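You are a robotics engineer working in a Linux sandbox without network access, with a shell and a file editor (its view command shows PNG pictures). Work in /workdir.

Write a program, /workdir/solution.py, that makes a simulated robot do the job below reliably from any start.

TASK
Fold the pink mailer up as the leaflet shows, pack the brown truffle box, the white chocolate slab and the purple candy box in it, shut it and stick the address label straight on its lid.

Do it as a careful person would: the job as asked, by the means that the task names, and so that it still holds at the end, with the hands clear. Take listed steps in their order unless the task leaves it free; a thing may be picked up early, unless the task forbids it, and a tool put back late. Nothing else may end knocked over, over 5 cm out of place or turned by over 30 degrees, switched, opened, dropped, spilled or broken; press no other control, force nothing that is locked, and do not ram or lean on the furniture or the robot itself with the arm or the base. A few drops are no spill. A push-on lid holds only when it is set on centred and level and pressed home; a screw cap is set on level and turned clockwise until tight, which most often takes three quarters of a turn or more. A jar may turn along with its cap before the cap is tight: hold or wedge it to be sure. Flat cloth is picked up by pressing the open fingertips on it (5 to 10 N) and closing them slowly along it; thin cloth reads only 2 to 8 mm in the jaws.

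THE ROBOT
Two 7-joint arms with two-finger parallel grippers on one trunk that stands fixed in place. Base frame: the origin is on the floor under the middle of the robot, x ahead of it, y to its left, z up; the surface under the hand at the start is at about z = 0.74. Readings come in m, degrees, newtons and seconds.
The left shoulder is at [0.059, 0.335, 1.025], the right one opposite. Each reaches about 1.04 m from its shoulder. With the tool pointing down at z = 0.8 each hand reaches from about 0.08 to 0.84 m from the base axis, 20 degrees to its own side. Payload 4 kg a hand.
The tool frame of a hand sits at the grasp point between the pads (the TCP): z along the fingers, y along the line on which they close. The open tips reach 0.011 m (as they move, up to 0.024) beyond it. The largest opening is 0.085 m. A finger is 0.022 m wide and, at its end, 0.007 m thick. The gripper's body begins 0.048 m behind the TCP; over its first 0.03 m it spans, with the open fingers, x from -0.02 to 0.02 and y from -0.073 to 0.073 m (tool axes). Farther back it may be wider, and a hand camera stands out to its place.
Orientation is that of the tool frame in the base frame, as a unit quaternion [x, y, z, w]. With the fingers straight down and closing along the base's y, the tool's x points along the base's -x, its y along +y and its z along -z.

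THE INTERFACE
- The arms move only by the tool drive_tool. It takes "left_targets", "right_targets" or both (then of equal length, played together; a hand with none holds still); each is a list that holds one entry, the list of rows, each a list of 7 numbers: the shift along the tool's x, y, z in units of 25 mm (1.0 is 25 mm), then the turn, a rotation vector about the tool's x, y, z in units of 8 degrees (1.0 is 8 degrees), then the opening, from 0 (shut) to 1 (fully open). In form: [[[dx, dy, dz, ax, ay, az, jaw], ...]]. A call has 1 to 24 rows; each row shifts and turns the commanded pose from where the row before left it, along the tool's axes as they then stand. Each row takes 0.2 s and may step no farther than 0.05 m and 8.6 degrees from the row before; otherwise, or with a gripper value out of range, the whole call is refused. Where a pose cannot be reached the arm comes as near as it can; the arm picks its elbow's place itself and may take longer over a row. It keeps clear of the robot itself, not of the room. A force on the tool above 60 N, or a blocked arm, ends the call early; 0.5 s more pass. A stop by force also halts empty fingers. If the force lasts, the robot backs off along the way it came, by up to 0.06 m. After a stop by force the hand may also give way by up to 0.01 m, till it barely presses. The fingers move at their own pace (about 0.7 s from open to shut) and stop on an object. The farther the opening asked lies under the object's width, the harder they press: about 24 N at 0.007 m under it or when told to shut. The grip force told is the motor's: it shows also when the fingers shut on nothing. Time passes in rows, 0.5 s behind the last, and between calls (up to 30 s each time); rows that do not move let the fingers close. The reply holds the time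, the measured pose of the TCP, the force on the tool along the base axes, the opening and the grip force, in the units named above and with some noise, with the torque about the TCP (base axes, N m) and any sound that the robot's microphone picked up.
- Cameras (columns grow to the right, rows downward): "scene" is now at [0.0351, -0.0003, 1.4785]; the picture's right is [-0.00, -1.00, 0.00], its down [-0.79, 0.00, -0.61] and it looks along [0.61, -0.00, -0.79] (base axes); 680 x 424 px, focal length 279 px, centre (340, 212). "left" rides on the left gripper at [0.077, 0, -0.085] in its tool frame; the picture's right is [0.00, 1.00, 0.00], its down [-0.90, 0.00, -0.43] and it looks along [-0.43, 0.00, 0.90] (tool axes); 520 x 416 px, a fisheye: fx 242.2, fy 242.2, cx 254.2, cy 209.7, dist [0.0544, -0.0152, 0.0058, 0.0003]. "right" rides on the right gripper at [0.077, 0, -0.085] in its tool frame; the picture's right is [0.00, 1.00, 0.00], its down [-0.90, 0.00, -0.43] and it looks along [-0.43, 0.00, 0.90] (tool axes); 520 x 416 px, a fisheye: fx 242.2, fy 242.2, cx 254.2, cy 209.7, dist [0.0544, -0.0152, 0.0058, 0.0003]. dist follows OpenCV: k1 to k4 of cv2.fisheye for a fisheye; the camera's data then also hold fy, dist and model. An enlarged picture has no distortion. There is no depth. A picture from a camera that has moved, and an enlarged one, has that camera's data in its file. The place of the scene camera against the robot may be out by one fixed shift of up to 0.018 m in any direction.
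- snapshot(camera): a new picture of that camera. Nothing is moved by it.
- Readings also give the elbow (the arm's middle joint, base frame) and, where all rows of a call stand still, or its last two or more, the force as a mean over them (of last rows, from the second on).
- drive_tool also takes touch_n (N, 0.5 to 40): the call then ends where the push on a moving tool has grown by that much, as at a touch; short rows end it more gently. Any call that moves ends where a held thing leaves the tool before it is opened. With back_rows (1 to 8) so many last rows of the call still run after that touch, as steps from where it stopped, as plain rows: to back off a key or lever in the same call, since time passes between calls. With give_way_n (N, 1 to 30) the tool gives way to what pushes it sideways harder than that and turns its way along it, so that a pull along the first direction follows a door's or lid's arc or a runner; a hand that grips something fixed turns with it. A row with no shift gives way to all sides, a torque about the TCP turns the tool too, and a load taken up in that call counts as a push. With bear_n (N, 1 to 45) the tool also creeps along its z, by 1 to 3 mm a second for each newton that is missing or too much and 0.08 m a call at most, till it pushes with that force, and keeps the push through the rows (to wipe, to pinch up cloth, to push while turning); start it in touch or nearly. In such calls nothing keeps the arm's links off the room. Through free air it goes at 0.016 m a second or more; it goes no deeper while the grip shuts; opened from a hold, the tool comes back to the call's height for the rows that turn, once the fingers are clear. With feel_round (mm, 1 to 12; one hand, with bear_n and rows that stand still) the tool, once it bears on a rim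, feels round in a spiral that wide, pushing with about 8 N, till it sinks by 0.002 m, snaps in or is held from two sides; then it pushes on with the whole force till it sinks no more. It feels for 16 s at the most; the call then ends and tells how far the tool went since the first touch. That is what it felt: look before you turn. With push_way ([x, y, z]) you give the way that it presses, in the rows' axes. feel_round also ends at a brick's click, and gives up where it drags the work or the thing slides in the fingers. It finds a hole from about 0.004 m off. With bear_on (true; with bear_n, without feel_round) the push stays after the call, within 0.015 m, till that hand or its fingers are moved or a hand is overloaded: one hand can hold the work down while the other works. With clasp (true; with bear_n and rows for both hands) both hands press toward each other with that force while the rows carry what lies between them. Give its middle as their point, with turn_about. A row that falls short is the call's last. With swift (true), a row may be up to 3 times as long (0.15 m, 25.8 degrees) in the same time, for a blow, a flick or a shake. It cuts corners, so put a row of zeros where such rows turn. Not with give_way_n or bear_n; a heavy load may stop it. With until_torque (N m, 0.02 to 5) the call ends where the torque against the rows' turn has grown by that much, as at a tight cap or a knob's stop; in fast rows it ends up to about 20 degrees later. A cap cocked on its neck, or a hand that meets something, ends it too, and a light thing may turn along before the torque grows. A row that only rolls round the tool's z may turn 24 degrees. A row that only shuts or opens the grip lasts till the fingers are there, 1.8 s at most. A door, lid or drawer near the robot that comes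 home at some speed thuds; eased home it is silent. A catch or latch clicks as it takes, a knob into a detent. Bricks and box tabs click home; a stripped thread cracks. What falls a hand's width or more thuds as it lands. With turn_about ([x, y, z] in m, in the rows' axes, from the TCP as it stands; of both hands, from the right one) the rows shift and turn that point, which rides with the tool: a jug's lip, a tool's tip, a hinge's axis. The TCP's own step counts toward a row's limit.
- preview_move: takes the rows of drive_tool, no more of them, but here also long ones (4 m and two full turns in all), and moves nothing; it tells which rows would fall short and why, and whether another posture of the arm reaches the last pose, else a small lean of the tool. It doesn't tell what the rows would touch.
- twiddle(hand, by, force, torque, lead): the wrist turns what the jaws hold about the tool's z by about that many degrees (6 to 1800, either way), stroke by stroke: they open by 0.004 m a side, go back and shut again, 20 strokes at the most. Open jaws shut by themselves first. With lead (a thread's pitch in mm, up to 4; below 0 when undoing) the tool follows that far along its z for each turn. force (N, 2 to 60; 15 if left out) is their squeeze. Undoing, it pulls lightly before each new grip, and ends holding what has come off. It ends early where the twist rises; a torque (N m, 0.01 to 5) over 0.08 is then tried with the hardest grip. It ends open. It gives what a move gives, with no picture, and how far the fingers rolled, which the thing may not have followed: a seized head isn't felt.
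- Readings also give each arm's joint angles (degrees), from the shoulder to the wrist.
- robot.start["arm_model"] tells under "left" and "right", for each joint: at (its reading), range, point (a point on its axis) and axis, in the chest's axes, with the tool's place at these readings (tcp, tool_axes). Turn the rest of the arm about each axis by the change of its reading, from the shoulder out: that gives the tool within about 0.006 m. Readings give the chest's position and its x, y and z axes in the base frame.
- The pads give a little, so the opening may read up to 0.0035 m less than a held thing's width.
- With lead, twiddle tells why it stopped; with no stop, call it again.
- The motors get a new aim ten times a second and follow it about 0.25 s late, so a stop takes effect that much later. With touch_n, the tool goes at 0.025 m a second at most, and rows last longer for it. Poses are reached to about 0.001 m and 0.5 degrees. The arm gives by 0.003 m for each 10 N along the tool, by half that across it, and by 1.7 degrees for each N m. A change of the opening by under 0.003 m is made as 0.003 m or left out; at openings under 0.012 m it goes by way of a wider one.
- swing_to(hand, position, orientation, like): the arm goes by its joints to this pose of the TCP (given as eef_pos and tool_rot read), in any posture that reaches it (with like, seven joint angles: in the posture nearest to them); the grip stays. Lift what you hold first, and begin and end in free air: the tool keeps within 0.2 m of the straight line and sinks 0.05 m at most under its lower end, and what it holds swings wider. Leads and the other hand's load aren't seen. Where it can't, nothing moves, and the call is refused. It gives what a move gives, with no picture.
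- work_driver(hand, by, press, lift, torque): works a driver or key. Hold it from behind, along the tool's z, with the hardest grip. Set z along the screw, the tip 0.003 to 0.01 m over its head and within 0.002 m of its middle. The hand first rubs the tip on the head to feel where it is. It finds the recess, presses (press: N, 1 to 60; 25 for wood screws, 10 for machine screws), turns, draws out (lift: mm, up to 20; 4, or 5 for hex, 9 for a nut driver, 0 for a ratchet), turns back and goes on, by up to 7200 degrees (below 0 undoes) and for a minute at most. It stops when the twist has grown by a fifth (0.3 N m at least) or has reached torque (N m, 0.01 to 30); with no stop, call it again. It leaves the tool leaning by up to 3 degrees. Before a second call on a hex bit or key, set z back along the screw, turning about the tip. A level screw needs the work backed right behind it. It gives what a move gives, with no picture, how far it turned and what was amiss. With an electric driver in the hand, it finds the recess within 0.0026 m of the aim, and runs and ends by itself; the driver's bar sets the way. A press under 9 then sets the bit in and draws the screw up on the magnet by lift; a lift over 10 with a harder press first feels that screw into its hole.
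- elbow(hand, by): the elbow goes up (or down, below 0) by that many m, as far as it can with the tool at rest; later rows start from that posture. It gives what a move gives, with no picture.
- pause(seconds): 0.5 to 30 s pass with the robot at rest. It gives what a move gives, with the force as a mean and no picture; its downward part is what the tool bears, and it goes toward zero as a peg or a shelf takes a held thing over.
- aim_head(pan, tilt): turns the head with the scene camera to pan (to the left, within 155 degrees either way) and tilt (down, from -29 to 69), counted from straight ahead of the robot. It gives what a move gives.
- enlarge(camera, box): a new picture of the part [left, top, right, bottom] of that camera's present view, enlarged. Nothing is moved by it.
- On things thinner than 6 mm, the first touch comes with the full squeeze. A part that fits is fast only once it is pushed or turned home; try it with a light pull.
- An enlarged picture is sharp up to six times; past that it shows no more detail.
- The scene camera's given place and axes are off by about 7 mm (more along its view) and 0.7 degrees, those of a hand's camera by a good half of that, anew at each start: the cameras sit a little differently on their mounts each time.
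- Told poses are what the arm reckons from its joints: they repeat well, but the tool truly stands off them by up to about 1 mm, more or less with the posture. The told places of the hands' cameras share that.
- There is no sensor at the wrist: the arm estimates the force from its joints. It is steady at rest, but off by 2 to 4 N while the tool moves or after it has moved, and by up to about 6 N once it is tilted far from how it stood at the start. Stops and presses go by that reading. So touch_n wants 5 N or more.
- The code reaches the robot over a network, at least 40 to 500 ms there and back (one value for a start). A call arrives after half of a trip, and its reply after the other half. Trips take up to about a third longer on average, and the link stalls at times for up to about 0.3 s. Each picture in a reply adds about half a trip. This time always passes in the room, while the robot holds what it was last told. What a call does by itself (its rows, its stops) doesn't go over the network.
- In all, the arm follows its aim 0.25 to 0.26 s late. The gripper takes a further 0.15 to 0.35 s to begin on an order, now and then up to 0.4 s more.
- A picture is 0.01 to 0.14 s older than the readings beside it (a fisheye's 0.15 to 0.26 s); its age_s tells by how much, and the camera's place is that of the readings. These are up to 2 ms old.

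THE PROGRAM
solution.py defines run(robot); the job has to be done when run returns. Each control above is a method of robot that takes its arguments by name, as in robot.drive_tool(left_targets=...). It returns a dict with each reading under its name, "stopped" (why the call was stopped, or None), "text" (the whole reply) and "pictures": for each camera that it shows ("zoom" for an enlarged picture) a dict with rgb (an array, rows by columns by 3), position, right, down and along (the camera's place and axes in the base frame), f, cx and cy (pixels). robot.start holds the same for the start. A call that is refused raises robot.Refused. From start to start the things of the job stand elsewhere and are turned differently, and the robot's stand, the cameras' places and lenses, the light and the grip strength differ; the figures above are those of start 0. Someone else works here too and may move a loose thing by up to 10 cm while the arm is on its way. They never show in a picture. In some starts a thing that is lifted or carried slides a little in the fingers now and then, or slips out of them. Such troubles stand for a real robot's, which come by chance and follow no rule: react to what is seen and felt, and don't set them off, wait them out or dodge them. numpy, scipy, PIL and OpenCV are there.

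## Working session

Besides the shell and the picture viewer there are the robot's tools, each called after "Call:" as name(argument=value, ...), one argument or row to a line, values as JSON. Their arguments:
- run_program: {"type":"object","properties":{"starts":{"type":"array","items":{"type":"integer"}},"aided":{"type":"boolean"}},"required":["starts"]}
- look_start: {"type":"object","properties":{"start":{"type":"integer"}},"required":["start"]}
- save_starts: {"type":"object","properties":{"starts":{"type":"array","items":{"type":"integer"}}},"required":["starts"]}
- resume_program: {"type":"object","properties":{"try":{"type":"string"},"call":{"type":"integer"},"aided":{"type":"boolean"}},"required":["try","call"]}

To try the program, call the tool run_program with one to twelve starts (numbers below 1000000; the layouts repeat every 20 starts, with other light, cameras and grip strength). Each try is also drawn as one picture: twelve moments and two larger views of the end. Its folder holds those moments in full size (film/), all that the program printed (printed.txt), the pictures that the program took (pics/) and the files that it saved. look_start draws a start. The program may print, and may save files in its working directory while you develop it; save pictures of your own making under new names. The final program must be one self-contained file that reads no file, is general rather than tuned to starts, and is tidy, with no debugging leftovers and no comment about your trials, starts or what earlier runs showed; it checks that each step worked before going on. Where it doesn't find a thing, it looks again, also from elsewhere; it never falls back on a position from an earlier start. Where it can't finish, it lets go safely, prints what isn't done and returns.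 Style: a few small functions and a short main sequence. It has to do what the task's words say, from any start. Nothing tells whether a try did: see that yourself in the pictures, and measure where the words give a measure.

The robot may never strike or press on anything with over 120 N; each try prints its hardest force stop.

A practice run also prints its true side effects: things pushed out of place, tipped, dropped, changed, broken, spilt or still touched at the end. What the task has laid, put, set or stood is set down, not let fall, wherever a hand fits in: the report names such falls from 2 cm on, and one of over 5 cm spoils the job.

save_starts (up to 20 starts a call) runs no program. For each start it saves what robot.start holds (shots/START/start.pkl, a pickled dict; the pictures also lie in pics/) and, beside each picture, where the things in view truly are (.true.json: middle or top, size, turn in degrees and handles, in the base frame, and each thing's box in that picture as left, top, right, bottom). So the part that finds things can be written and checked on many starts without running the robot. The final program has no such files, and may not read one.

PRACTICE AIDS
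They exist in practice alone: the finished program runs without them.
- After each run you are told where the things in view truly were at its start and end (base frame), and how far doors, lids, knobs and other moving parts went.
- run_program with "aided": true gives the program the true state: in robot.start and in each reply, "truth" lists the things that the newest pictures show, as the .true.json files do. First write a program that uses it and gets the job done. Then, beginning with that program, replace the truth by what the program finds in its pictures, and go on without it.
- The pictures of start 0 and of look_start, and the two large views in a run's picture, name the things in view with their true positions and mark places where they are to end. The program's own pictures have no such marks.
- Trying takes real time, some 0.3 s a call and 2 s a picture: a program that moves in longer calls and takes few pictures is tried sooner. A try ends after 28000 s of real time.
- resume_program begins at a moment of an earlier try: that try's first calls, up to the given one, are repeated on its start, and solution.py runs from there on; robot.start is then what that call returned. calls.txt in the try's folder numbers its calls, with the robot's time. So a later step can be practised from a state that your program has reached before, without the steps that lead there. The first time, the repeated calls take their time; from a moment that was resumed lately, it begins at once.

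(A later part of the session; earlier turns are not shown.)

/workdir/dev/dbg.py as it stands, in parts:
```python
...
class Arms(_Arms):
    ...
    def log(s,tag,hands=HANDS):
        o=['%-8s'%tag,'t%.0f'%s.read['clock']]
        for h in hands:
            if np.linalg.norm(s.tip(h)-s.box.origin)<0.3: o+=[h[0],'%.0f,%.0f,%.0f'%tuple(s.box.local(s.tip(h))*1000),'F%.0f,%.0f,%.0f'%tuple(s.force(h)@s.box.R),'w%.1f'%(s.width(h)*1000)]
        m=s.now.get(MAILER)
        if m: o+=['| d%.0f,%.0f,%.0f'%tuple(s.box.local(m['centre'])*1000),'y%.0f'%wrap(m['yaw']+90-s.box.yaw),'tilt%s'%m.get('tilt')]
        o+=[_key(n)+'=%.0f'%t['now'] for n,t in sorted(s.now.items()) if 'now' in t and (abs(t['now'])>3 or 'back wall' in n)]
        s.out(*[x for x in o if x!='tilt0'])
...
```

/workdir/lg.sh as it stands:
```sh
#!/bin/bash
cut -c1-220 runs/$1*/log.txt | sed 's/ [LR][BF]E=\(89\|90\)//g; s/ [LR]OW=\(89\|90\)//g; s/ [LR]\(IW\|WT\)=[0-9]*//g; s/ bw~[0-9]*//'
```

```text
truly, at the start (base frame, m): pink mailer middle [0.415, 0.03, 0.749], turned -90.0 degrees; brown truffle box middle [0.351, 0.334, 0.757], turned -172.0 degrees; pink mailer inside top [0.419, 0.03, 0.751], turned -90.0 degrees; white chocolate slab middle [0.53, 0.333, 0.756], turned 127.0 degrees; purple candy box middle [0.631, 0.392, 0.757], turned -67.0 degrees; address label middle [0.463, -0.29, 0.824], turned -90.0 degrees; pink mailer front wall middle [0.327, 0.03, 0.749], turned to 0.0 degrees (shut 90.0, open 0.0); pink mailer right front ear middle [0.328, -0.085, 0.749], turned to -0.0 degrees (shut 90.0, open 0.0); pink mailer right outer wall middle [0.415, -0.095, 0.749], turned to 0.0 degrees (shut 90.0, open 0.0); pink mailer right wall top middle [0.415, -0.13, 0.749], turned to -0.0 degrees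 (shut 90.0, open 0.0); pink mailer left inner wall middle [0.415, 0.224, 0.749], turned to -0.0 degrees (shut 90.0, open 0.0); pink mailer back wall middle [0.503, 0.03, 0.749], turned to -0.0 degrees (shut 90.0, open 0.0); pink mailer right back ear middle [0.502, -0.085, 0.749], turned to 0.0 degrees (shut 90.0, open 0.0); pink mailer right inner wall middle [0.415, -0.164, 0.749], turned to -0.0 degrees (shut 90.0, open 0.0); parcel board middle [0.51, 0.03, 0.744], turned -90.0 degrees; pink mailer left wall top middle [0.415, 0.19, 0.749], turned to -0.0 degrees (shut 90.0, open 0.0)
truly, at the end (base frame, m): pink mailer middle [0.472, 0.024, 0.749], turned -90.0 degrees; brown truffle box middle [0.451, 0.176, 0.757], turned -3.0 degrees; pink mailer inside top [0.476, 0.024, 0.751], turned -90.0 degrees; white chocolate slab middle [0.53, 0.333, 0.756], turned 127.0 degrees; purple candy box middle [0.631, 0.392, 0.757], turned -67.0 degrees; address label middle [0.464, -0.29, 0.823], turned -90.0 degrees; label feeder middle [0.522, -0.29, 0.785], turned -90.0 degrees; pink mailer left lid wing middle [0.529, 0.13, 0.868], turned to 0.1 degrees (shut 90.0, open 0.0); pink t-shirt middle [0.666, -0.529, 0.772], its own corners (two of the hem, then the upper outer ends) [[0.671, -0.608, 0.741], [0.662, -0.536, 0.741], [0.764, -0.479, 0.741], [0.589, -0.583, 0.741]], the middle of its top edge [0.688, -0.445, 0.745], 20% lying open; pink mailer right lid wing middle [0.53, -0.08, 0.868], turned to 0.2 degrees (shut 90.0, open 0.0); red checked napkin middle [0.693, 0.563, 0.76], its own corners [[0.588, 0.587, 0.741], [0.643, 0.512, 0.741], [0.654, 0.484, 0.741], [0.804, 0.633, 0.741]], 26% lying open; pink mailer left wall top middle [0.471, 0.115, 0.812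], turned to 92.3 degrees (shut 90.0, open 0.0); pink mailer left outer wall middle [0.471, 0.118, 0.781], turned to 89.6 degrees (shut 90.0, open 0.0); pink mailer tuck flap middle [0.525, 0.025, 0.95], turned to 12.1 degrees (shut 90.0, open 0.0); pink mailer left inner wall middle [0.471, 0.111, 0.781], turned to 87.1 degrees (shut 90.0, open 0.0); pink mailer left front ear middle [0.439, 0.114, 0.78], turned to 89.5 degrees (shut 90.0, open 0.0)
truly, parts that move: pink mailer front wall turns from 90 (shut) to 0 (open) degrees: 0 at the start, 0 to 90.1 on the way, 89.6 at the end; pink mailer right front ear turns from 90 (shut) to 0 (open) degrees: -0 at the start, -0 to 158 on the way, 89.5 at the end; pink mailer right outer wall turns from 90 (shut) to 0 (open) degrees: 0 at the start, -0.1 to 90.3 on the way, 89.6 at the end; pink mailer right wall top turns from 90 (shut) to 0 (open) degrees: -0 at the start, -0 to 98.6 on the way, 90.8 at the end; pink mailer left inner wall turns from 90 (shut) to 0 (open) degrees: -0 at the start, -0 to 108.6 on the way, 87.1 at the end; pink mailer back wall turns from 90 (shut) to 0 (open) degrees: -0 at the start, -0.1 to 162.6 on the way, 89.4 at the end; pink mailer right back ear turns from 90 (shut) to 0 (open) degrees: 0 at the start, -40 to 171.9 on the way, 89.5 at the end; pink mailer right inner wall turns from 90 (shut) to 0 (open) degrees: -0 at the start, -0 to 108.8 on the way, 88.6 at the end
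Stopped: the brown truffle box cannot be got into the mailer. Not done: pack it, shut it, stick the label on.

start 54: the program ran to its end; ended at 509 s after 225 calls; force stops 0; side effects: post bark was dropped, not set down; white chocolate slab was let fall 13 cm into its place; picture: runs/051_start54/film.png
truly, at the start (base frame, m): pink mailer middle [0.393, -0.07, 0.749], turned -70.0 degrees; brown truffle box middle [0.298, 0.215, 0.757], turned 148.0 degrees; pink mailer inside top [0.397, -0.068, 0.751], turned -70.0 degrees; white chocolate slab middle [0.455, 0.206, 0.756], turned 161.0 degrees; purple candy box middle [0.548, 0.308, 0.757], turned 22.0 degrees; address label middle [0.413, -0.39, 0.824], turned -90.0 degrees; pink mailer right back ear middle [0.514, -0.148, 0.749], turned to 0.0 degrees (shut 90.0, open 0.0); pink mailer right outer wall middle [0.436, -0.187, 0.749], turned to 0.0 degrees (shut 90.0, open 0.0); pink mailer right wall top middle [0.448, -0.22, 0.749], turned to -0.0 degrees (shut 90.0, open 0.0); pink mailer right lid wing middle [0.593, -0.109, 0.749], turned to 0.0 degrees (shut 90.0, open 0.0); pink mailer right inner wall middle [0.459, -0.252, 0.749], turned to -0.0 degrees (shut 90.0, open 0.0); parcel board middle [0.46, -0.07, 0.744], turned -90.0 degrees; pink mailer left lid wing middle [0.521, 0.089, 0.749], turned to 0.0 degrees (shut 90.0, open 0.0); pink mailer back wall middle [0.476, -0.04, 0.749], turned to -0.0 degrees (shut 90.0, open 0.0); pink mailer left back ear middle [0.435, 0.068, 0.749], turned to 0.0 degrees (shut 90.0, open 0.0); pink mailer lid middle [0.557, -0.01, 0.749], turned to 0.0 degrees (shut 90.0, open 0.0)
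truly, at the end (base frame, m): pink mailer middle [0.47, -0.072, 0.749], turned -90.0 degrees; brown truffle box middle [0.476, -0.129, 0.76], turned -1.0 degrees; pink mailer inside top [0.474, -0.072, 0.751], turned -90.0 degrees; white chocolate slab middle [0.454, 0.05, 0.756], turned -2.0 degrees; purple candy box middle [0.549, 0.308, 0.757], turned 22.0 degrees; address label middle [0.414, -0.39, 0.823], turned -90.0 degrees; label feeder middle [0.472, -0.39, 0.785], turned -90.0 degrees; pink mailer right lid wing middle [0.527, -0.178, 0.868], turned to 0.0 degrees (shut 90.0, open 0.0); red checked napkin middle [0.643, 0.463, 0.76], its own corners [[0.538, 0.487, 0.741], [0.593, 0.412, 0.741], [0.604, 0.384, 0.741], [0.754, 0.533, 0.741]], 26% lying open; pink mailer right wall top middle [0.47, -0.162, 0.812], turned to 91.9 degrees (shut 90.0, open 0.0); pink mailer tuck flap middle [0.52, -0.072, 0.949], turned to 16.5 degrees (shut 90.0, open 0.0); pink mailer right outer wall middle [0.47, -0.166, 0.781], turned to 89.6 degrees (shut 90.0, open 0.0); pink mailer right back ear middle [0.502, -0.162, 0.78], turned to 89.5 degrees (shut 90.0, open 0.0); pink mailer right inner wall middle [0.47, -0.159, 0.781], turned to 87.4 degrees (shut 90.0, open 0.0); pink t-shirt middle [0.616, -0.629, 0.772], its own corners (two of the hem, then the upper outer ends) [[0.621, -0.708, 0.741], [0.612, -0.636, 0.741], [0.714, -0.579, 0.741], [0.539, -0.684, 0.741]], the middle of its top edge [0.638, -0.545, 0.745], 20% lying open; pink mailer lid middle [0.528, -0.072, 0.867], turned to 0.1 degrees (shut 90.0, open 0.0)
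truly, parts that move: pink mailer right back ear turns from 90 (shut) to 0 (open) degrees: 0 at the start, -39.8 to 172 on the way, 89.5 at the end; pink mailer right outer wall turns from 90 (shut) to 0 (open) degrees: 0 at the start, -0.1 to 90.4 on the way, 89.6 at the end; pink mailer right wall top turns from 90 (shut) to 0 (open) degrees: -0 at the start, -0 to 98.9 on the way, 91.9 at the end; pink mailer right lid wing turns from 90 (shut) to 0 (open) degrees: 0 at the start, 0 to 0.1 on the way, 0 at the end; pink mailer right inner wall turns from 90 (shut) to 0 (open) degrees: -0 at the start, -0 to 109.1 on the way, 87.4 at the end; pink mailer left lid wing turns from 90 (shut) to 0 (open) degrees: 0 at the start, 0 to 0.1 on the way, 0.1 at the end; pink mailer back wall turns from 90 (shut) to 0 (open) degrees: -0 at the start, -0 to 162.6 on the way, 89.4 at the end; pink mailer left back ear turns from 90 (shut) to 0 (open) degrees: 0 at the start, -78.3 to 168.4 on the way, 89.5 at the end
Stopped: the white chocolate slab cannot be got into the mailer. Not done: pack it, shut it, stick the label on.

start 55: the program ran to its end; ended at 313 s after 130 calls; force stops 0; side effects: post truffle was dropped, not set down; brown truffle box was let fall 12 cm into its place; picture: runs/051_start55/film.png
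truly, at the start (base frame, m): pink mailer middle [0.513, -0.005, 0.749], turned -101.0 degrees; brown truffle box middle [0.562, 0.281, 0.757], turned 8.0 degrees; pink mailer inside top [0.517, -0.006, 0.751], turned -101.0 degrees; white chocolate slab middle [0.656, 0.334, 0.756], turned -84.0 degrees; purple candy box middle [0.367, 0.314, 0.757], turned -38.0 degrees; address label middle [0.518, -0.326, 0.824], turned -90.0 degrees; pink mailer right front ear middle [0.406, -0.102, 0.749], turned to -0.0 degrees (shut 90.0, open 0.0); pink mailer right outer wall middle [0.489, -0.128, 0.749], turned to 0.0 degrees (shut 90.0, open 0.0); pink mailer right wall top middle [0.483, -0.162, 0.749], turned to -0.0 degrees (shut 90.0, open 0.0); pink mailer right inner wall middle [0.476, -0.196, 0.749], turned to -0.0 degrees (shut 90.0, open 0.0); pink mailer front wall middle [0.426, 0.011, 0.749], turned to 0.0 degrees (shut 90.0, open 0.0); pink mailer left inner wall middle [0.549, 0.186, 0.749], turned to -0.0 degrees (shut 90.0, open 0.0); pink mailer right back ear middle [0.576, -0.134, 0.749], turned to 0.0 degrees (shut 90.0, open 0.0); parcel board middle [0.564, -0.006, 0.744], turned -90.0 degrees; pink mailer left wall top middle [0.542, 0.152, 0.749], turned to -0.0 degrees (shut 90.0, open 0.0); pink mailer back wall middle [0.599, -0.022, 0.749], turned to -0.0 degrees (shut 90.0, open 0.0)
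truly, at the end (base frame, m): pink mailer middle [0.472, -0.008, 0.749], turned -89.0 degrees; brown truffle box middle [0.45, 0.126, 0.757], turned 4.0 degrees; pink mailer inside top [0.476, -0.008, 0.751], turned -89.0 degrees; white chocolate slab middle [0.657, 0.335, 0.756], turned -84.0 degrees; purple candy box middle [0.368, 0.314, 0.757], turned -38.0 degrees; address label middle [0.518, -0.326, 0.823], turned -90.0 degrees; label feeder middle [0.576, -0.326, 0.785], turned -90.0 degrees; pink mailer right lid wing middle [0.531, -0.112, 0.868], turned to 0.1 degrees (shut 90.0, open 0.0); pink mailer left lid wing middle [0.529, 0.098, 0.868], turned to 0.1 degrees (shut 90.0, open 0.0); red checked napkin middle [0.743, 0.513, 0.76], its own corners [[0.638, 0.537, 0.741], [0.693, 0.462, 0.741], [0.704, 0.434, 0.741], [0.854, 0.583, 0.741]], 26% lying open; pink t-shirt middle [0.716, -0.579, 0.772], its own corners (two of the hem, then the upper outer ends) [[0.721, -0.658, 0.741], [0.712, -0.586, 0.741], [0.814, -0.529, 0.741], [0.639, -0.633, 0.741]], the middle of its top edge [0.738, -0.495, 0.745], 20% lying open; pink mailer right wall top middle [0.473, -0.098, 0.812], turned to 91.8 degrees (shut 90.0, open 0.0); pink mailer left wall top middle [0.471, 0.083, 0.812], turned to 91.5 degrees (shut 90.0, open 0.0); pink mailer right outer wall middle [0.473, -0.101, 0.781], turned to 89.6 degrees (shut 90.0, open 0.0); pink mailer right inner wall middle [0.473, -0.094, 0.781], turned to 87.5 degrees (shut 90.0, open 0.0); pink mailer tuck flap middle [0.525, -0.007, 0.95], turned to 12.8 degrees (shut 90.0, open 0.0)
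truly, parts that move: pink mailer right front ear turns from 90 (shut) to 0 (open) degrees: -0 at the start, -0 to 158.1 on the way, 89.5 at the end; pink mailer right outer wall turns from 90 (shut) to 0 (open) degrees: 0 at the start, -0.1 to 90.2 on the way, 89.6 at the end; pink mailer right wall top turns from 90 (shut) to 0 (open) degrees: -0 at the start, -0 to 98.9 on the way, 91.8 at the end; pink mailer right inner wall turns from 90 (shut) to 0 (open) degrees: -0 at the start, -0 to 109.1 on the way, 87.5 at the end; pink mailer front wall turns from 90 (shut) to 0 (open) degrees: 0 at the start, 0 to 89.8 on the way, 89.5 at the end; pink mailer left inner wall turns from 90 (shut) to 0 (open) degrees: -0 at the start, -0 to 109.3 on the way, 87.9 at the end; pink mailer right back ear turns from 90 (shut) to 0 (open) degrees: 0 at the start, -39.1 to 171.8 on the way, 89.5 at the end; pink mailer left wall top turns from 90 (shut) to 0 (open) degrees: -0 at the start, -0.9 to 98.7 on the way, 91.5 at the end
Stopped: the brown truffle box is not to be seen. Not done: pack it, shut it, stick the label on.

start 56: the program ran to its end; ended at 508 s after 216 calls; force stops 0; side effects: post bark was dropped, not set down; white chocolate slab was let fall 12 cm into its place; picture: runs/051_start56/film.png
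truly, at the start (base frame, m): pink mailer middle [0.515, -0.02, 0.749], turned -90.0 degrees; brown truffle box middle [0.476, 0.357, 0.757], turned 15.0 degrees; pink mailer inside top [0.519, -0.02, 0.751], turned -90.0 degrees; white chocolate slab middle [0.472, 0.258, 0.756], turned -88.0 degrees; purple candy box middle [0.756, 0.256, 0.757], turned 23.0 degrees; address label middle [0.563, -0.34, 0.824], turned -90.0 degrees; pink mailer right outer wall middle [0.515, -0.145, 0.749], turned to 0.0 degrees (shut 90.0, open 0.0); pink mailer right wall top middle [0.515, -0.18, 0.749], turned to -0.0 degrees (shut 90.0, open 0.0); pink mailer right back ear middle [0.602, -0.135, 0.749], turned to 0.0 degrees (shut 90.0, open 0.0); pink mailer right inner wall middle [0.515, -0.214, 0.749], turned to -0.0 degrees (shut 90.0, open 0.0); pink mailer right front ear middle [0.428, -0.135, 0.749], turned to -0.0 degrees (shut 90.0, open 0.0); pink mailer back wall middle [0.603, -0.02, 0.749], turned to -0.0 degrees (shut 90.0, open 0.0); parcel board middle [0.61, -0.02, 0.744], turned -90.0 degrees; pink mailer front wall middle [0.427, -0.02, 0.749], turned to 0.0 degrees (shut 90.0, open 0.0); pink mailer right lid wing middle [0.69, -0.125, 0.749], turned to 0.0 degrees (shut 90.0, open 0.0); label feeder middle [0.621, -0.34, 0.785], turned -90.0 degrees
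truly, at the end (base frame, m): pink mailer middle [0.47, -0.025, 0.749], turned -90.0 degrees; brown truffle box middle [0.475, -0.085, 0.76], turned 1.0 degrees; pink mailer inside top [0.474, -0.025, 0.751], turned -90.0 degrees; white chocolate slab middle [0.476, 0.031, 0.759], turned 176.0 degrees; purple candy box middle [0.455, 0.112, 0.757], turned 1.0 degrees; address label middle [0.563, -0.34, 0.823], turned -90.0 degrees; label feeder middle [0.621, -0.34, 0.785], turned -90.0 degrees; pink mailer right lid wing middle [0.528, -0.13, 0.868], turned to 0.2 degrees (shut 90.0, open 0.0); pink mailer left lid wing middle [0.527, 0.08, 0.868], turned to 0.1 degrees (shut 90.0, open 0.0); pink mailer right wall top middle [0.47, -0.115, 0.812], turned to 91.0 degrees (shut 90.0, open 0.0); pink mailer right outer wall middle [0.47, -0.119, 0.781], turned to 89.6 degrees (shut 90.0, open 0.0); pink mailer tuck flap middle [0.523, -0.025, 0.95], turned to 11.0 degrees (shut 90.0, open 0.0); pink mailer right inner wall middle [0.47, -0.112, 0.781], turned to 88.3 degrees (shut 90.0, open 0.0); pink t-shirt middle [0.766, -0.579, 0.772], its own corners (two of the hem, then the upper outer ends) [[0.77, -0.658, 0.741], [0.762, -0.586, 0.741], [0.864, -0.53, 0.741], [0.689, -0.634, 0.741]], the middle of its top edge [0.788, -0.495, 0.745], 20% lying open; red checked napkin middle [0.793, 0.513, 0.76], its own corners [[0.688, 0.536, 0.741], [0.743, 0.462, 0.741], [0.754, 0.433, 0.741], [0.905, 0.583, 0.741]], 26% lying open; pink mailer left wall top middle [0.469, 0.065, 0.812], turned to 90.6 degrees (shut 90.0, open 0.0)
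truly, parts that move: pink mailer right outer wall turns from 90 (shut) to 0 (open) degrees: 0 at the start, -0.1 to 90.1 on the way, 89.6 at the end; pink mailer right wall top turns from 90 (shut) to 0 (open) degrees: -0 at the start, -0 to 98.5 on the way, 91 at the end; pink mailer right back ear turns from 90 (shut) to 0 (open) degrees: 0 at the start, -39.5 to 172 on the way, 89.5 at the end; pink mailer right inner wall turns from 90 (shut) to 0 (open) degrees: -0 at the start, -0 to 109.3 on the way, 88.3 at the end; pink mailer right front ear turns from 90 (shut) to 0 (open) degrees: -0 at the start, -0 to 156.3 on the way, 89.5 at the end; pink mailer back wall turns from 90 (shut) to 0 (open) degrees: -0 at the start, -0.1 to 162.5 on the way, 89.4 at the end; pink mailer front wall turns from 90 (shut) to 0 (open) degrees: 0 at the start, 0 to 89.8 on the way, 89.6 at the end; pink mailer right lid wing turns from 90 (shut) to 0 (open) degrees: 0 at the start, 0 to 0.2 on the way, 0.2 at the end
Stopped: the purple candy box cannot be got into the mailer. Not done: pack it, shut it, stick the label on.

start 59: the program ran to its end; ended at 362 s after 168 calls; force stops 0; side effects: post truffle was dropped, not set down; brown truffle box was let fall 12 cm into its place; picture: runs/051_start59/film.png
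truly, at the start (base frame, m): pink mailer middle [0.589, -0.028, 0.749], turned -150.0 degrees; brown truffle box middle [0.62, 0.182, 0.757], turned -171.0 degrees; pink mailer inside top [0.591, -0.031, 0.751], turned -150.0 degrees; white chocolate slab middle [0.416, 0.208, 0.756], turned 63.0 degrees; purple candy box middle [0.716, 0.26, 0.757], turned 149.0 degrees; address label middle [0.563, -0.44, 0.824], turned -90.0 degrees; pink mailer right back ear middle [0.532, -0.16, 0.749], turned to 0.0 degrees (shut 90.0, open 0.0); pink mailer right outer wall middle [0.48, -0.09, 0.749], turned to 0.0 degrees (shut 90.0, open 0.0); pink mailer right lid wing middle [0.583, -0.232, 0.749], turned to 0.0 degrees (shut 90.0, open 0.0); pink mailer right wall top middle [0.45, -0.107, 0.749], turned to -0.0 degrees (shut 90.0, open 0.0); pink mailer right inner wall middle [0.42, -0.124, 0.749], turned to -0.0 degrees (shut 90.0, open 0.0); parcel board middle [0.61, -0.12, 0.744], turned -90.0 degrees; pink mailer back wall middle [0.632, -0.105, 0.749], turned to -0.0 degrees (shut 90.0, open 0.0); pink mailer lid middle [0.675, -0.18, 0.749], turned to 0.0 degrees (shut 90.0, open 0.0); pink mailer right front ear middle [0.446, -0.009, 0.749], turned to -0.0 degrees (shut 90.0, open 0.0); pink mailer tuck flap middle [0.716, -0.252, 0.749], turned to 0.0 degrees (shut 90.0, open 0.0)
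truly, at the end (base frame, m): pink mailer middle [0.472, -0.12, 0.749], turned -90.0 degrees; brown truffle box middle [0.454, 0.034, 0.757], turned -177.0 degrees; pink mailer inside top [0.476, -0.12, 0.751], turned -90.0 degrees; white chocolate slab middle [0.417, 0.208, 0.756], turned 63.0 degrees; purple candy box middle [0.717, 0.26, 0.757], turned 149.0 degrees; address label middle [0.563, -0.44, 0.823], turned -90.0 degrees; pink mailer right lid wing middle [0.53, -0.225, 0.868], turned to 0.2 degrees (shut 90.0, open 0.0); label feeder middle [0.621, -0.44, 0.785], turned -90.0 degrees; pink mailer tuck flap middle [0.526, -0.12, 0.95], turned to 10.8 degrees (shut 90.0, open 0.0); pink mailer right wall top middle [0.472, -0.21, 0.812], turned to 92.4 degrees (shut 90.0, open 0.0); pink mailer right outer wall middle [0.472, -0.213, 0.781], turned to 89.6 degrees (shut 90.0, open 0.0); pink mailer right inner wall middle [0.472, -0.206, 0.781], turned to 86.9 degrees (shut 90.0, open 0.0); pink mailer lid middle [0.53, -0.119, 0.867], turned to -0.3 degrees (shut 90.0, open 0.0); pink mailer back wall middle [0.529, -0.119, 0.781], turned to 89.5 degrees (shut 90.0, open 0.0); red checked napkin middle [0.793, 0.413, 0.76], its own corners [[0.688, 0.436, 0.741], [0.743, 0.362, 0.741], [0.754, 0.333, 0.741], [0.905, 0.483, 0.741]], 26% lying open; pink mailer front wall middle [0.416, -0.12, 0.781], turned to 89.7 degrees (shut 90.0, open 0.0)
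truly, parts that move: pink mailer right back ear turns from 90 (shut) to 0 (open) degrees: 0 at the start, -37.2 to 172 on the way, 89.5 at the end; pink mailer right outer wall turns from 90 (shut) to 0 (open) degrees: 0 at the start, -0.1 to 90.1 on the way, 89.6 at the end; pink mailer right lid wing turns from 90 (shut) to 0 (open) degrees: 0 at the start, 0 to 0.3 on the way, 0.2 at the end; pink mailer right wall top turns from 90 (shut) to 0 (open) degrees: -0 at the start, -0 to 98.7 on the way, 92.4 at the end; pink mailer right inner wall turns from 90 (shut) to 0 (open) degrees: -0 at the start, -0 to 109.4 on the way, 86.9 at the end; pink mailer back wall turns from 90 (shut) to 0 (open) degrees: -0 at the start, -0.1 to 162.2 on the way, 89.5 at the end; pink mailer lid turns from 90 (shut) to 0 (open) degrees: 0 at the start, -1.3 to 5.5 on the way, -0.3 at the end; pink mailer right front ear turns from 90 (shut) to 0 (open) degrees: -0 at the start, -0 to 158.2 on the way, 89.5 at the end
Stopped: the brown truffle box cannot be got into the mailer. Not done: pack it, shut it, stick the label on.
```

```bash
cd /workdir; for s in 40 43 52; do echo "=== $s"; ./lg.sh 051_start$s | sed -n '/took/,$p' | grep -v "mailer 0\.\|mailer 1\.\|force on the tool changed" | sed 's/, (.chocolate.*8, -*[0-9]*, 0)//; s/, (.candy., [-0-9]*, [23][0-9][0-9].*)//' | cut -c1-130 | head -42; done
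```

```text
=== 40
took     t281 | d-0,-1,1 y0
LET GO brown truffle box 6 8
NOTE t289 heard: thud
  see 21l truffle 0.918 0.7s err 0.2,0.2,-2.0 was 19.4,341.9,79.0
items [('truffle', 0, 6, 12, -4, 0)]
on item  t296 l -0,9,26 F2,1,2 w0.0 | d1,-1,1 y0 BW=90 FW=90
  see 22l truffle 0.870 0.8s err 0.5,1.6,-2.0 was 20.3,45.4,-38.0
items [('truffle', 7, -43, 12, 32, 0)]
on item  t306 l 6,-39,25 F3,0,2 w0.0 | d1,-1,1 y0 BW=90 FW=90
  see 23l truffle 0.864 0.8s err 1.0,2.6,-2.0 was 1.0,2.5,-1.0
items [('truffle', 6, -44, 12, 31, 0)]
on item  t317 l 7,-39,25 F3,-0,1 w0.0 | d1,-2,1 y0 BW=90 FW=90
  see 24l truffle 0.864 0.8s err 0.4,1.7,-1.0 was 1.0,2.6,-2.0
items [('truffle', 6, -44, 12, 31, 0)]
on item  t327 l 7,-39,25 F2,1,1 w0.0 | d2,-1,1 y0 BW=90 FW=90
  see 25l truffle 0.864 0.8s err 1.4,3.0,-2.0 was 0.4,1.7,-1.0
items [('truffle', 6, -44, 12, 31, 0)]
  see 26l chocolate 0.955 0.7s err -0.6,0.1,-1.0 was -0.2,-2.1,-1.0
  see 27l chocolate 0.929 0.6s err -0.9,-0.4,0.0 was -0.6,0.1,-1.0
took     t342 | d1,-2,1 y0
LET GO white chocolate slab 2 7
NOTE t349 heard: thud
  see 28l chocolate 0.421 0.7s MISSED was 287.0,142.0,-23.0
  see 29l chocolate 0.389 0.7s MISSED was 287.0,142.0,-23.0
  see 30l chocolate 0.856 0.7s err -0.5,6.7,-1.0 was 287.0,142.0,-23.0
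items [('truffle', 6, -44, 12, 31, 0)]
draw clear [ 20.8 118.2   0. ]
on item  t369 l -18,121,20 F3,-1,2 w0.0 | d1,-1,1 y0 BW=90 FW=90
  see 31l chocolate 0.926 0.8s err -1.2,1.5,0.0 was 20.4,124.9,-1.0
  see 32l chocolate 0.892 0.8s err -0.1,0.7,0.0 was -1.2,1.5,0.0
  see 33l chocolate 0.412 0.8s MISSED was -0.1,0.7,0.0
  see 34l chocolate 0.913 0.7s err -2.3,1.5,0.0 was -0.1,0.7,0.0
items [('truffle', 6, -44, 12, 31, 0)]
draw clear [-20.8 118.2   0. ]
on item  t392 l -21,116,20 F2,-1,4 w0.0 | d1,-0,1 y-0 BW=90 FW=90
  see 35l chocolate 0.927 0.7s err -1.8,1.4,0.0 was -23.2,119.7,0.0
  see 36l chocolate 0.893 0.7s err -0.1,0.3,0.0 was -1.8,1.4,0.0
  see 37l chocolate 0.391 0.8s MISSED was -0.1,0.3,0.0
  see 38l chocolate 0.912 0.8s err -2.0,1.7,0.0 was -0.1,0.3,0.0
items [('truffle', 6, -44, 12, 31, 0)]
draw clear [-20.8 118.2   0. ]
on item  t416 l -20,116,20 F2,0,4 w0.0 | d1,-1,1 y-0 BW=90 FW=90
=== 43
took     t262 | d0,-1,1 y-1 TF=15
LET GO brown truffle box 6 8
NOTE t270 heard: thud
  see 21l truffle 0.782 0.7s err 0.6,-0.4,1.0 was 131.2,-289.7,-86.0
items [('truffle', -3, 15, 12, 0, 0)]
on item  t277 l -5,19,26 F-1,1,2 w0.0 | d1,-1,1 y-0 BW=90 FW=90
  see 22l truffle 0.892 0.7s err 1.9,-0.5,-1.0 was 11.6,-73.4,1.0
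items [('truffle', 8, -58, 12, 0, 0)]
  see 23l chocolate 0.971 0.7s err 0.9,0.2,0.0 was -2.4,0.6,0.0
  see 24l chocolate 0.963 0.6s err 0.3,1.7,0.0 was 0.9,0.2,0.0
took     t291 | d1,-1,1 y-0 TF=15
LET GO white chocolate slab 1 7
NOTE t297 heard: thud
  see 25l chocolate 0.962 0.7s err -1.0,-0.2,1.0 was 176.4,154.6,20.0
items [('truffle', 8, -58, 12, 0, 0)]
draw clear [-5.2 29.5  0. ]
on item  t306 l -15,149,20 F-1,2,2 w0.0 | d1,-1,1 y-1 BW=90 FW=90
  see 26l chocolate 0.967 0.8s err 0.7,0.3,1.0 was -5.7,29.4,1.0
  see 27l chocolate 0.963 0.8s err -0.8,-1.3,0.0 was 0.7,0.3,1.0
items [('truffle', 8, -58, 12, 0, 0)]
draw clear [-5.2 29.5  0. ]
on item  t321 l -14,150,20 F-1,1,2 w0.0 | d0,-0,1 y-1 BW=90 FW=90
  see 28l chocolate 0.968 0.8s err 0.1,0.3,0.0 was -5.5,28.4,0.0
  see 29l chocolate 0.959 0.8s err -1.5,-1.6,1.0 was 0.1,0.3,0.0
items [('truffle', 8, -58, 12, 0, 0)]
draw clear [-10.4  59.1   0. ]
on item  t336 l -16,148,20 F-1,2,2 w0.0 | d0,-1,1 y-1 BW=90 FW=90
  see 30l chocolate 0.960 0.8s err 0.7,1.3,1.0 was -10.9,58.7,1.0
  see 31l chocolate 0.971 0.8s err -0.2,1.2,1.0 was 0.7,1.3,1.0
  see 32l chocolate 0.954 0.8s err -2.2,-1.3,0.0 was -0.2,1.2,1.0
items [('truffle', 8, -58, 12, 0, 0)]
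draw clear [-10.4  59.1   0. ]
on item  t354 l -16,149,20 F-1,2,3 w0.0 | d2,-1,1 y-0 BW=90 FW=90
  see 33l chocolate 0.961 0.7s err 0.3,0.6,0.0 was -11.6,57.9,0.0
  see 34l chocolate 0.968 0.6s err -0.2,1.4,1.0 was 0.3,0.6,0.0
  see 35l chocolate 0.956 0.7s err -1.3,-1.4,0.0 was -0.2,1.4,1.0
items [('truffle', 8, -58, 12, 0, 0)]
draw clear [-5.2 29.5  0. ]
on item  t372 l -15,149,20 F-1,2,2 w0.0 | d1,0,1 y-1 BW=90 FW=90
  see 36l chocolate 0.966 0.8s err -0.0,0.1,1.0 was -6.0,28.2,0.0
  see 37l chocolate 0.961 0.8s err -1.2,-1.5,0.0 was -0.0,0.1,1.0
items [('truffle', 8, -58, 12, 0, 0)]
=== 52
took     t297 | d1,-1,1 y-1 FW=90
LET GO brown truffle box 1 8
NOTE t309 heard: thud
  see 21l truffle 0.927 0.8s err 1.3,0.6,0.0 was 108.2,-150.9,11.0
items [('truffle', -21, 154, 9, -3, 0)]
draw clear [-5.2 29.5  0. ]
on item  t319 l -21,152,23 F-2,1,3 w0.0 | d0,-1,1 y-1 BW=89 FW=90
  see 22l truffle 0.936 0.6s err -1.4,1.0,0.0 was -8.1,29.7,0.0
  see 23l truffle 0.910 0.8s err -2.2,1.1,-1.0 was -1.4,1.0,0.0
items [('truffle', -21, 153, 9, -3, 0)]
draw clear [-5.2 29.5  0. ]
on item  t336 l -20,153,23 F-2,1,3 w0.0 | d1,-2,1 y-1 BW=89 FW=90
  see 24l truffle 0.935 0.6s err -1.6,0.5,-1.0 was -8.9,30.4,-1.0
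  see 25l truffle 0.948 0.6s err -1.2,1.0,0.0 was -1.6,0.5,-1.0
  see 26l truffle 0.908 0.8s err -1.9,0.0,-1.0 was -1.2,1.0,0.0
items [('truffle', -21, 153, 9, -3, 0)]
draw clear [-5.2 29.5  0. ]
on item  t356 l -21,151,23 F-2,1,2 w0.0 | d0,-1,1 y-1 BW=89 FW=90
  see 27l truffle 0.932 0.6s err -1.1,0.3,0.0 was -8.7,29.3,-1.0
  see 28l truffle 0.911 0.8s err -2.0,-0.7,-1.0 was -1.1,0.3,0.0
items [('truffle', -21, 153, 9, -3, 0)]
draw clear [-5.2 29.5  0. ]
on item  t372 l -21,153,23 F-2,3,2 w0.0 | d1,-1,1 y-1 BW=89 FW=90
  see 29l truffle 0.935 0.6s err -1.4,0.3,0.0 was -8.7,28.5,-1.0
  see 30l truffle 0.911 0.7s err -1.6,-1.1,-1.0 was -1.4,0.3,0.0
items [('truffle', -21, 153, 9, -3, 0)]
draw clear [-5.2 29.5  0. ]
on item  t389 l -20,152,23 F-1,2,2 w0.0 | d1,-1,1 y-1 BW=89 FW=90
  see 31l truffle 0.936 0.6s err -1.4,0.7,-1.0 was -8.4,29.1,-1.0
  see 32l truffle 0.914 0.8s err -1.6,0.1,-1.0 was -1.4,0.7,-1.0
items [('truffle', -21, 152, 9, -3, 0)]
```

```bash
cd /workdir && cat > dev/drops.py <<'E'
import glob,sys,re
for f in sorted(glob.glob(f'/workdir/runs/{sys.argv[1]}*/log.txt')):
    cur=None; o=[]
    for l in open(f):
        if l.startswith('LET GO'): cur=l.split()[3]; o.append('\n   '+cur+' k'+l.split()[-2])
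        elif cur and l.startswith('items'):
            t=[x for x in eval(l[6:]) if x[0]==cur][0]; o.append('(%d,%d,%d y%d t%s)'%t[1:])
        elif cur and 'MISSED' in l and cur in l: o.append('miss'+l.split()[1]+':'+l.split()[3][1:4])
        elif cur and l.startswith(('draw','on item','took','room','square','push')): o.append(l.split()[0])
    print(f.split('/')[-2],' '.join(o)[:int(sys.argv[2]) if len(sys.argv)>2 else 900])
E
python3 dev/drops.py 051 | cut -c1-210
```

```text
051_start40 
   truffle k6 (0,6,12 y-4 t0) on (7,-43,12 y32 t0) on (6,-44,12 y31 t0) on (6,-44,12 y31 t0) on (6,-44,12 y31 t0) took 
   chocolate k2 miss28l:.42 miss29l:.38 (-20,115,8 y0 t0) draw on miss33l:.41 (-20,115,8 y0 t0) draw on miss37l:.39 (-20,115,8 y0 t0) draw on miss41l:.37 (-20,114,8 y0 t0) draw on miss45l:.36 (-20,114,8 y0 t0) 
051_start43 
   truffle k6 (-3,15,12 y0 t0) on (8,-58,12 y0 t0) took 
   chocolate k1 (-16,151,8 y1 t0) draw on (-16,151,8 y1 t0) draw on (-16,151,8 y1 t0) draw on (-16,150,8 y1 t0) draw on (-16,150,8 y1 t0) draw on (-16,150,8 y1 t0)
051_start45 
   truffle k4 (-9,56,12 y0 t0) on (-9,54,12 y1 t0) on (-8,49,12 y4 t0) on (5,-49,12 y3 t0) took 
   chocolate k3 (-20,133,8 y0 t180) draw on (-20,133,8 y0 t180) draw on (-32,135,8 y3 t180) draw on (-32,135,8 y3 t180) draw on (-32,134,8 y3 t180) draw on (-32,134,8 y3 t180)
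051_start49 
   truffle k6 (-1,16,12 y-3 t0) on (8,-45,12 y12 t0) on (6,-53,12 y10 t0) took 
   chocolate k2 (-20,128,8 y5 t180) draw on miss29l:.42 (-25,127,8 y6 t180) draw on miss33l:.38 (-25,127,8 y6 t180) draw on miss37l:.36 (-25,127,8 y6 t180) draw on miss41l:.36 (-25,126,8 y6 t180) draw on miss45
051_start51 
   truffle k5 (-3,25,12 y-3 t0) on (7,-57,12 y-1 t0) took 
   chocolate k5 (-2,44,11 y0 t0) on (6,57,11 y-1 t0) took 
   candy k1 (-10,146,9 y1 t0) draw on (-10,146,9 y1 t0) draw on (-10,146,9 y1 t0) draw on (-10,145,9 y1 t0) draw on (-10,145,9 y1 t0) draw on (-10,145,9 y1 t0)
051_start52 
   truffle k1 (-21,154,9 y-3 t0) draw on (-21,153,9 y-3 t0) draw on (-21,153,9 y-3 t0) draw on (-21,153,9 y-3 t0) draw on (-21,153,9 y-3 t0) draw on (-21,152,9 y-3 t0)
051_start54 
   chocolate k2 miss32l:.42 (-16,123,8 y-2 t0) draw on miss36l:.31 (-16,123,8 y-2 t0) draw on miss40l:.29 (-16,123,8 y-2 t0) draw on miss44l:.31 (-16,122,8 y-2 t0) draw on miss48l:.29 (-16,122,8 y-2 t0) draw on
051_start55 
   truffle k2 miss21l:.35 miss22l:.32 miss23l:.37 miss24l:.33 miss25l:.28
051_start56 
   truffle k4 (-8,47,12 y1 t0) on (6,-46,12 y4 t0) on (5,-60,12 y1 t0) took 
   chocolate k3 (-8,44,11 y-9 t0) on (6,56,11 y-4 t0) took 
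   candy k1 (-15,139,9 y1 t0) draw on (-15,138,9 y1 t0) draw on (-15,138,9 y1 t0) draw on (-15,138,9 y1 t0) draw on (-15,137,9 y1 t0) draw on (-15,137,9 y1 t0)
051_start59 
   truffle k1 (-18,155,9 y3 t0) draw on (-18,155,9 y3 t0) draw on (-18,155,9 y3 t0) draw on (-18,155,9 y3 t0) draw on (-18,154,9 y3 t0) draw on (-18,154,9 y3 t0)
```

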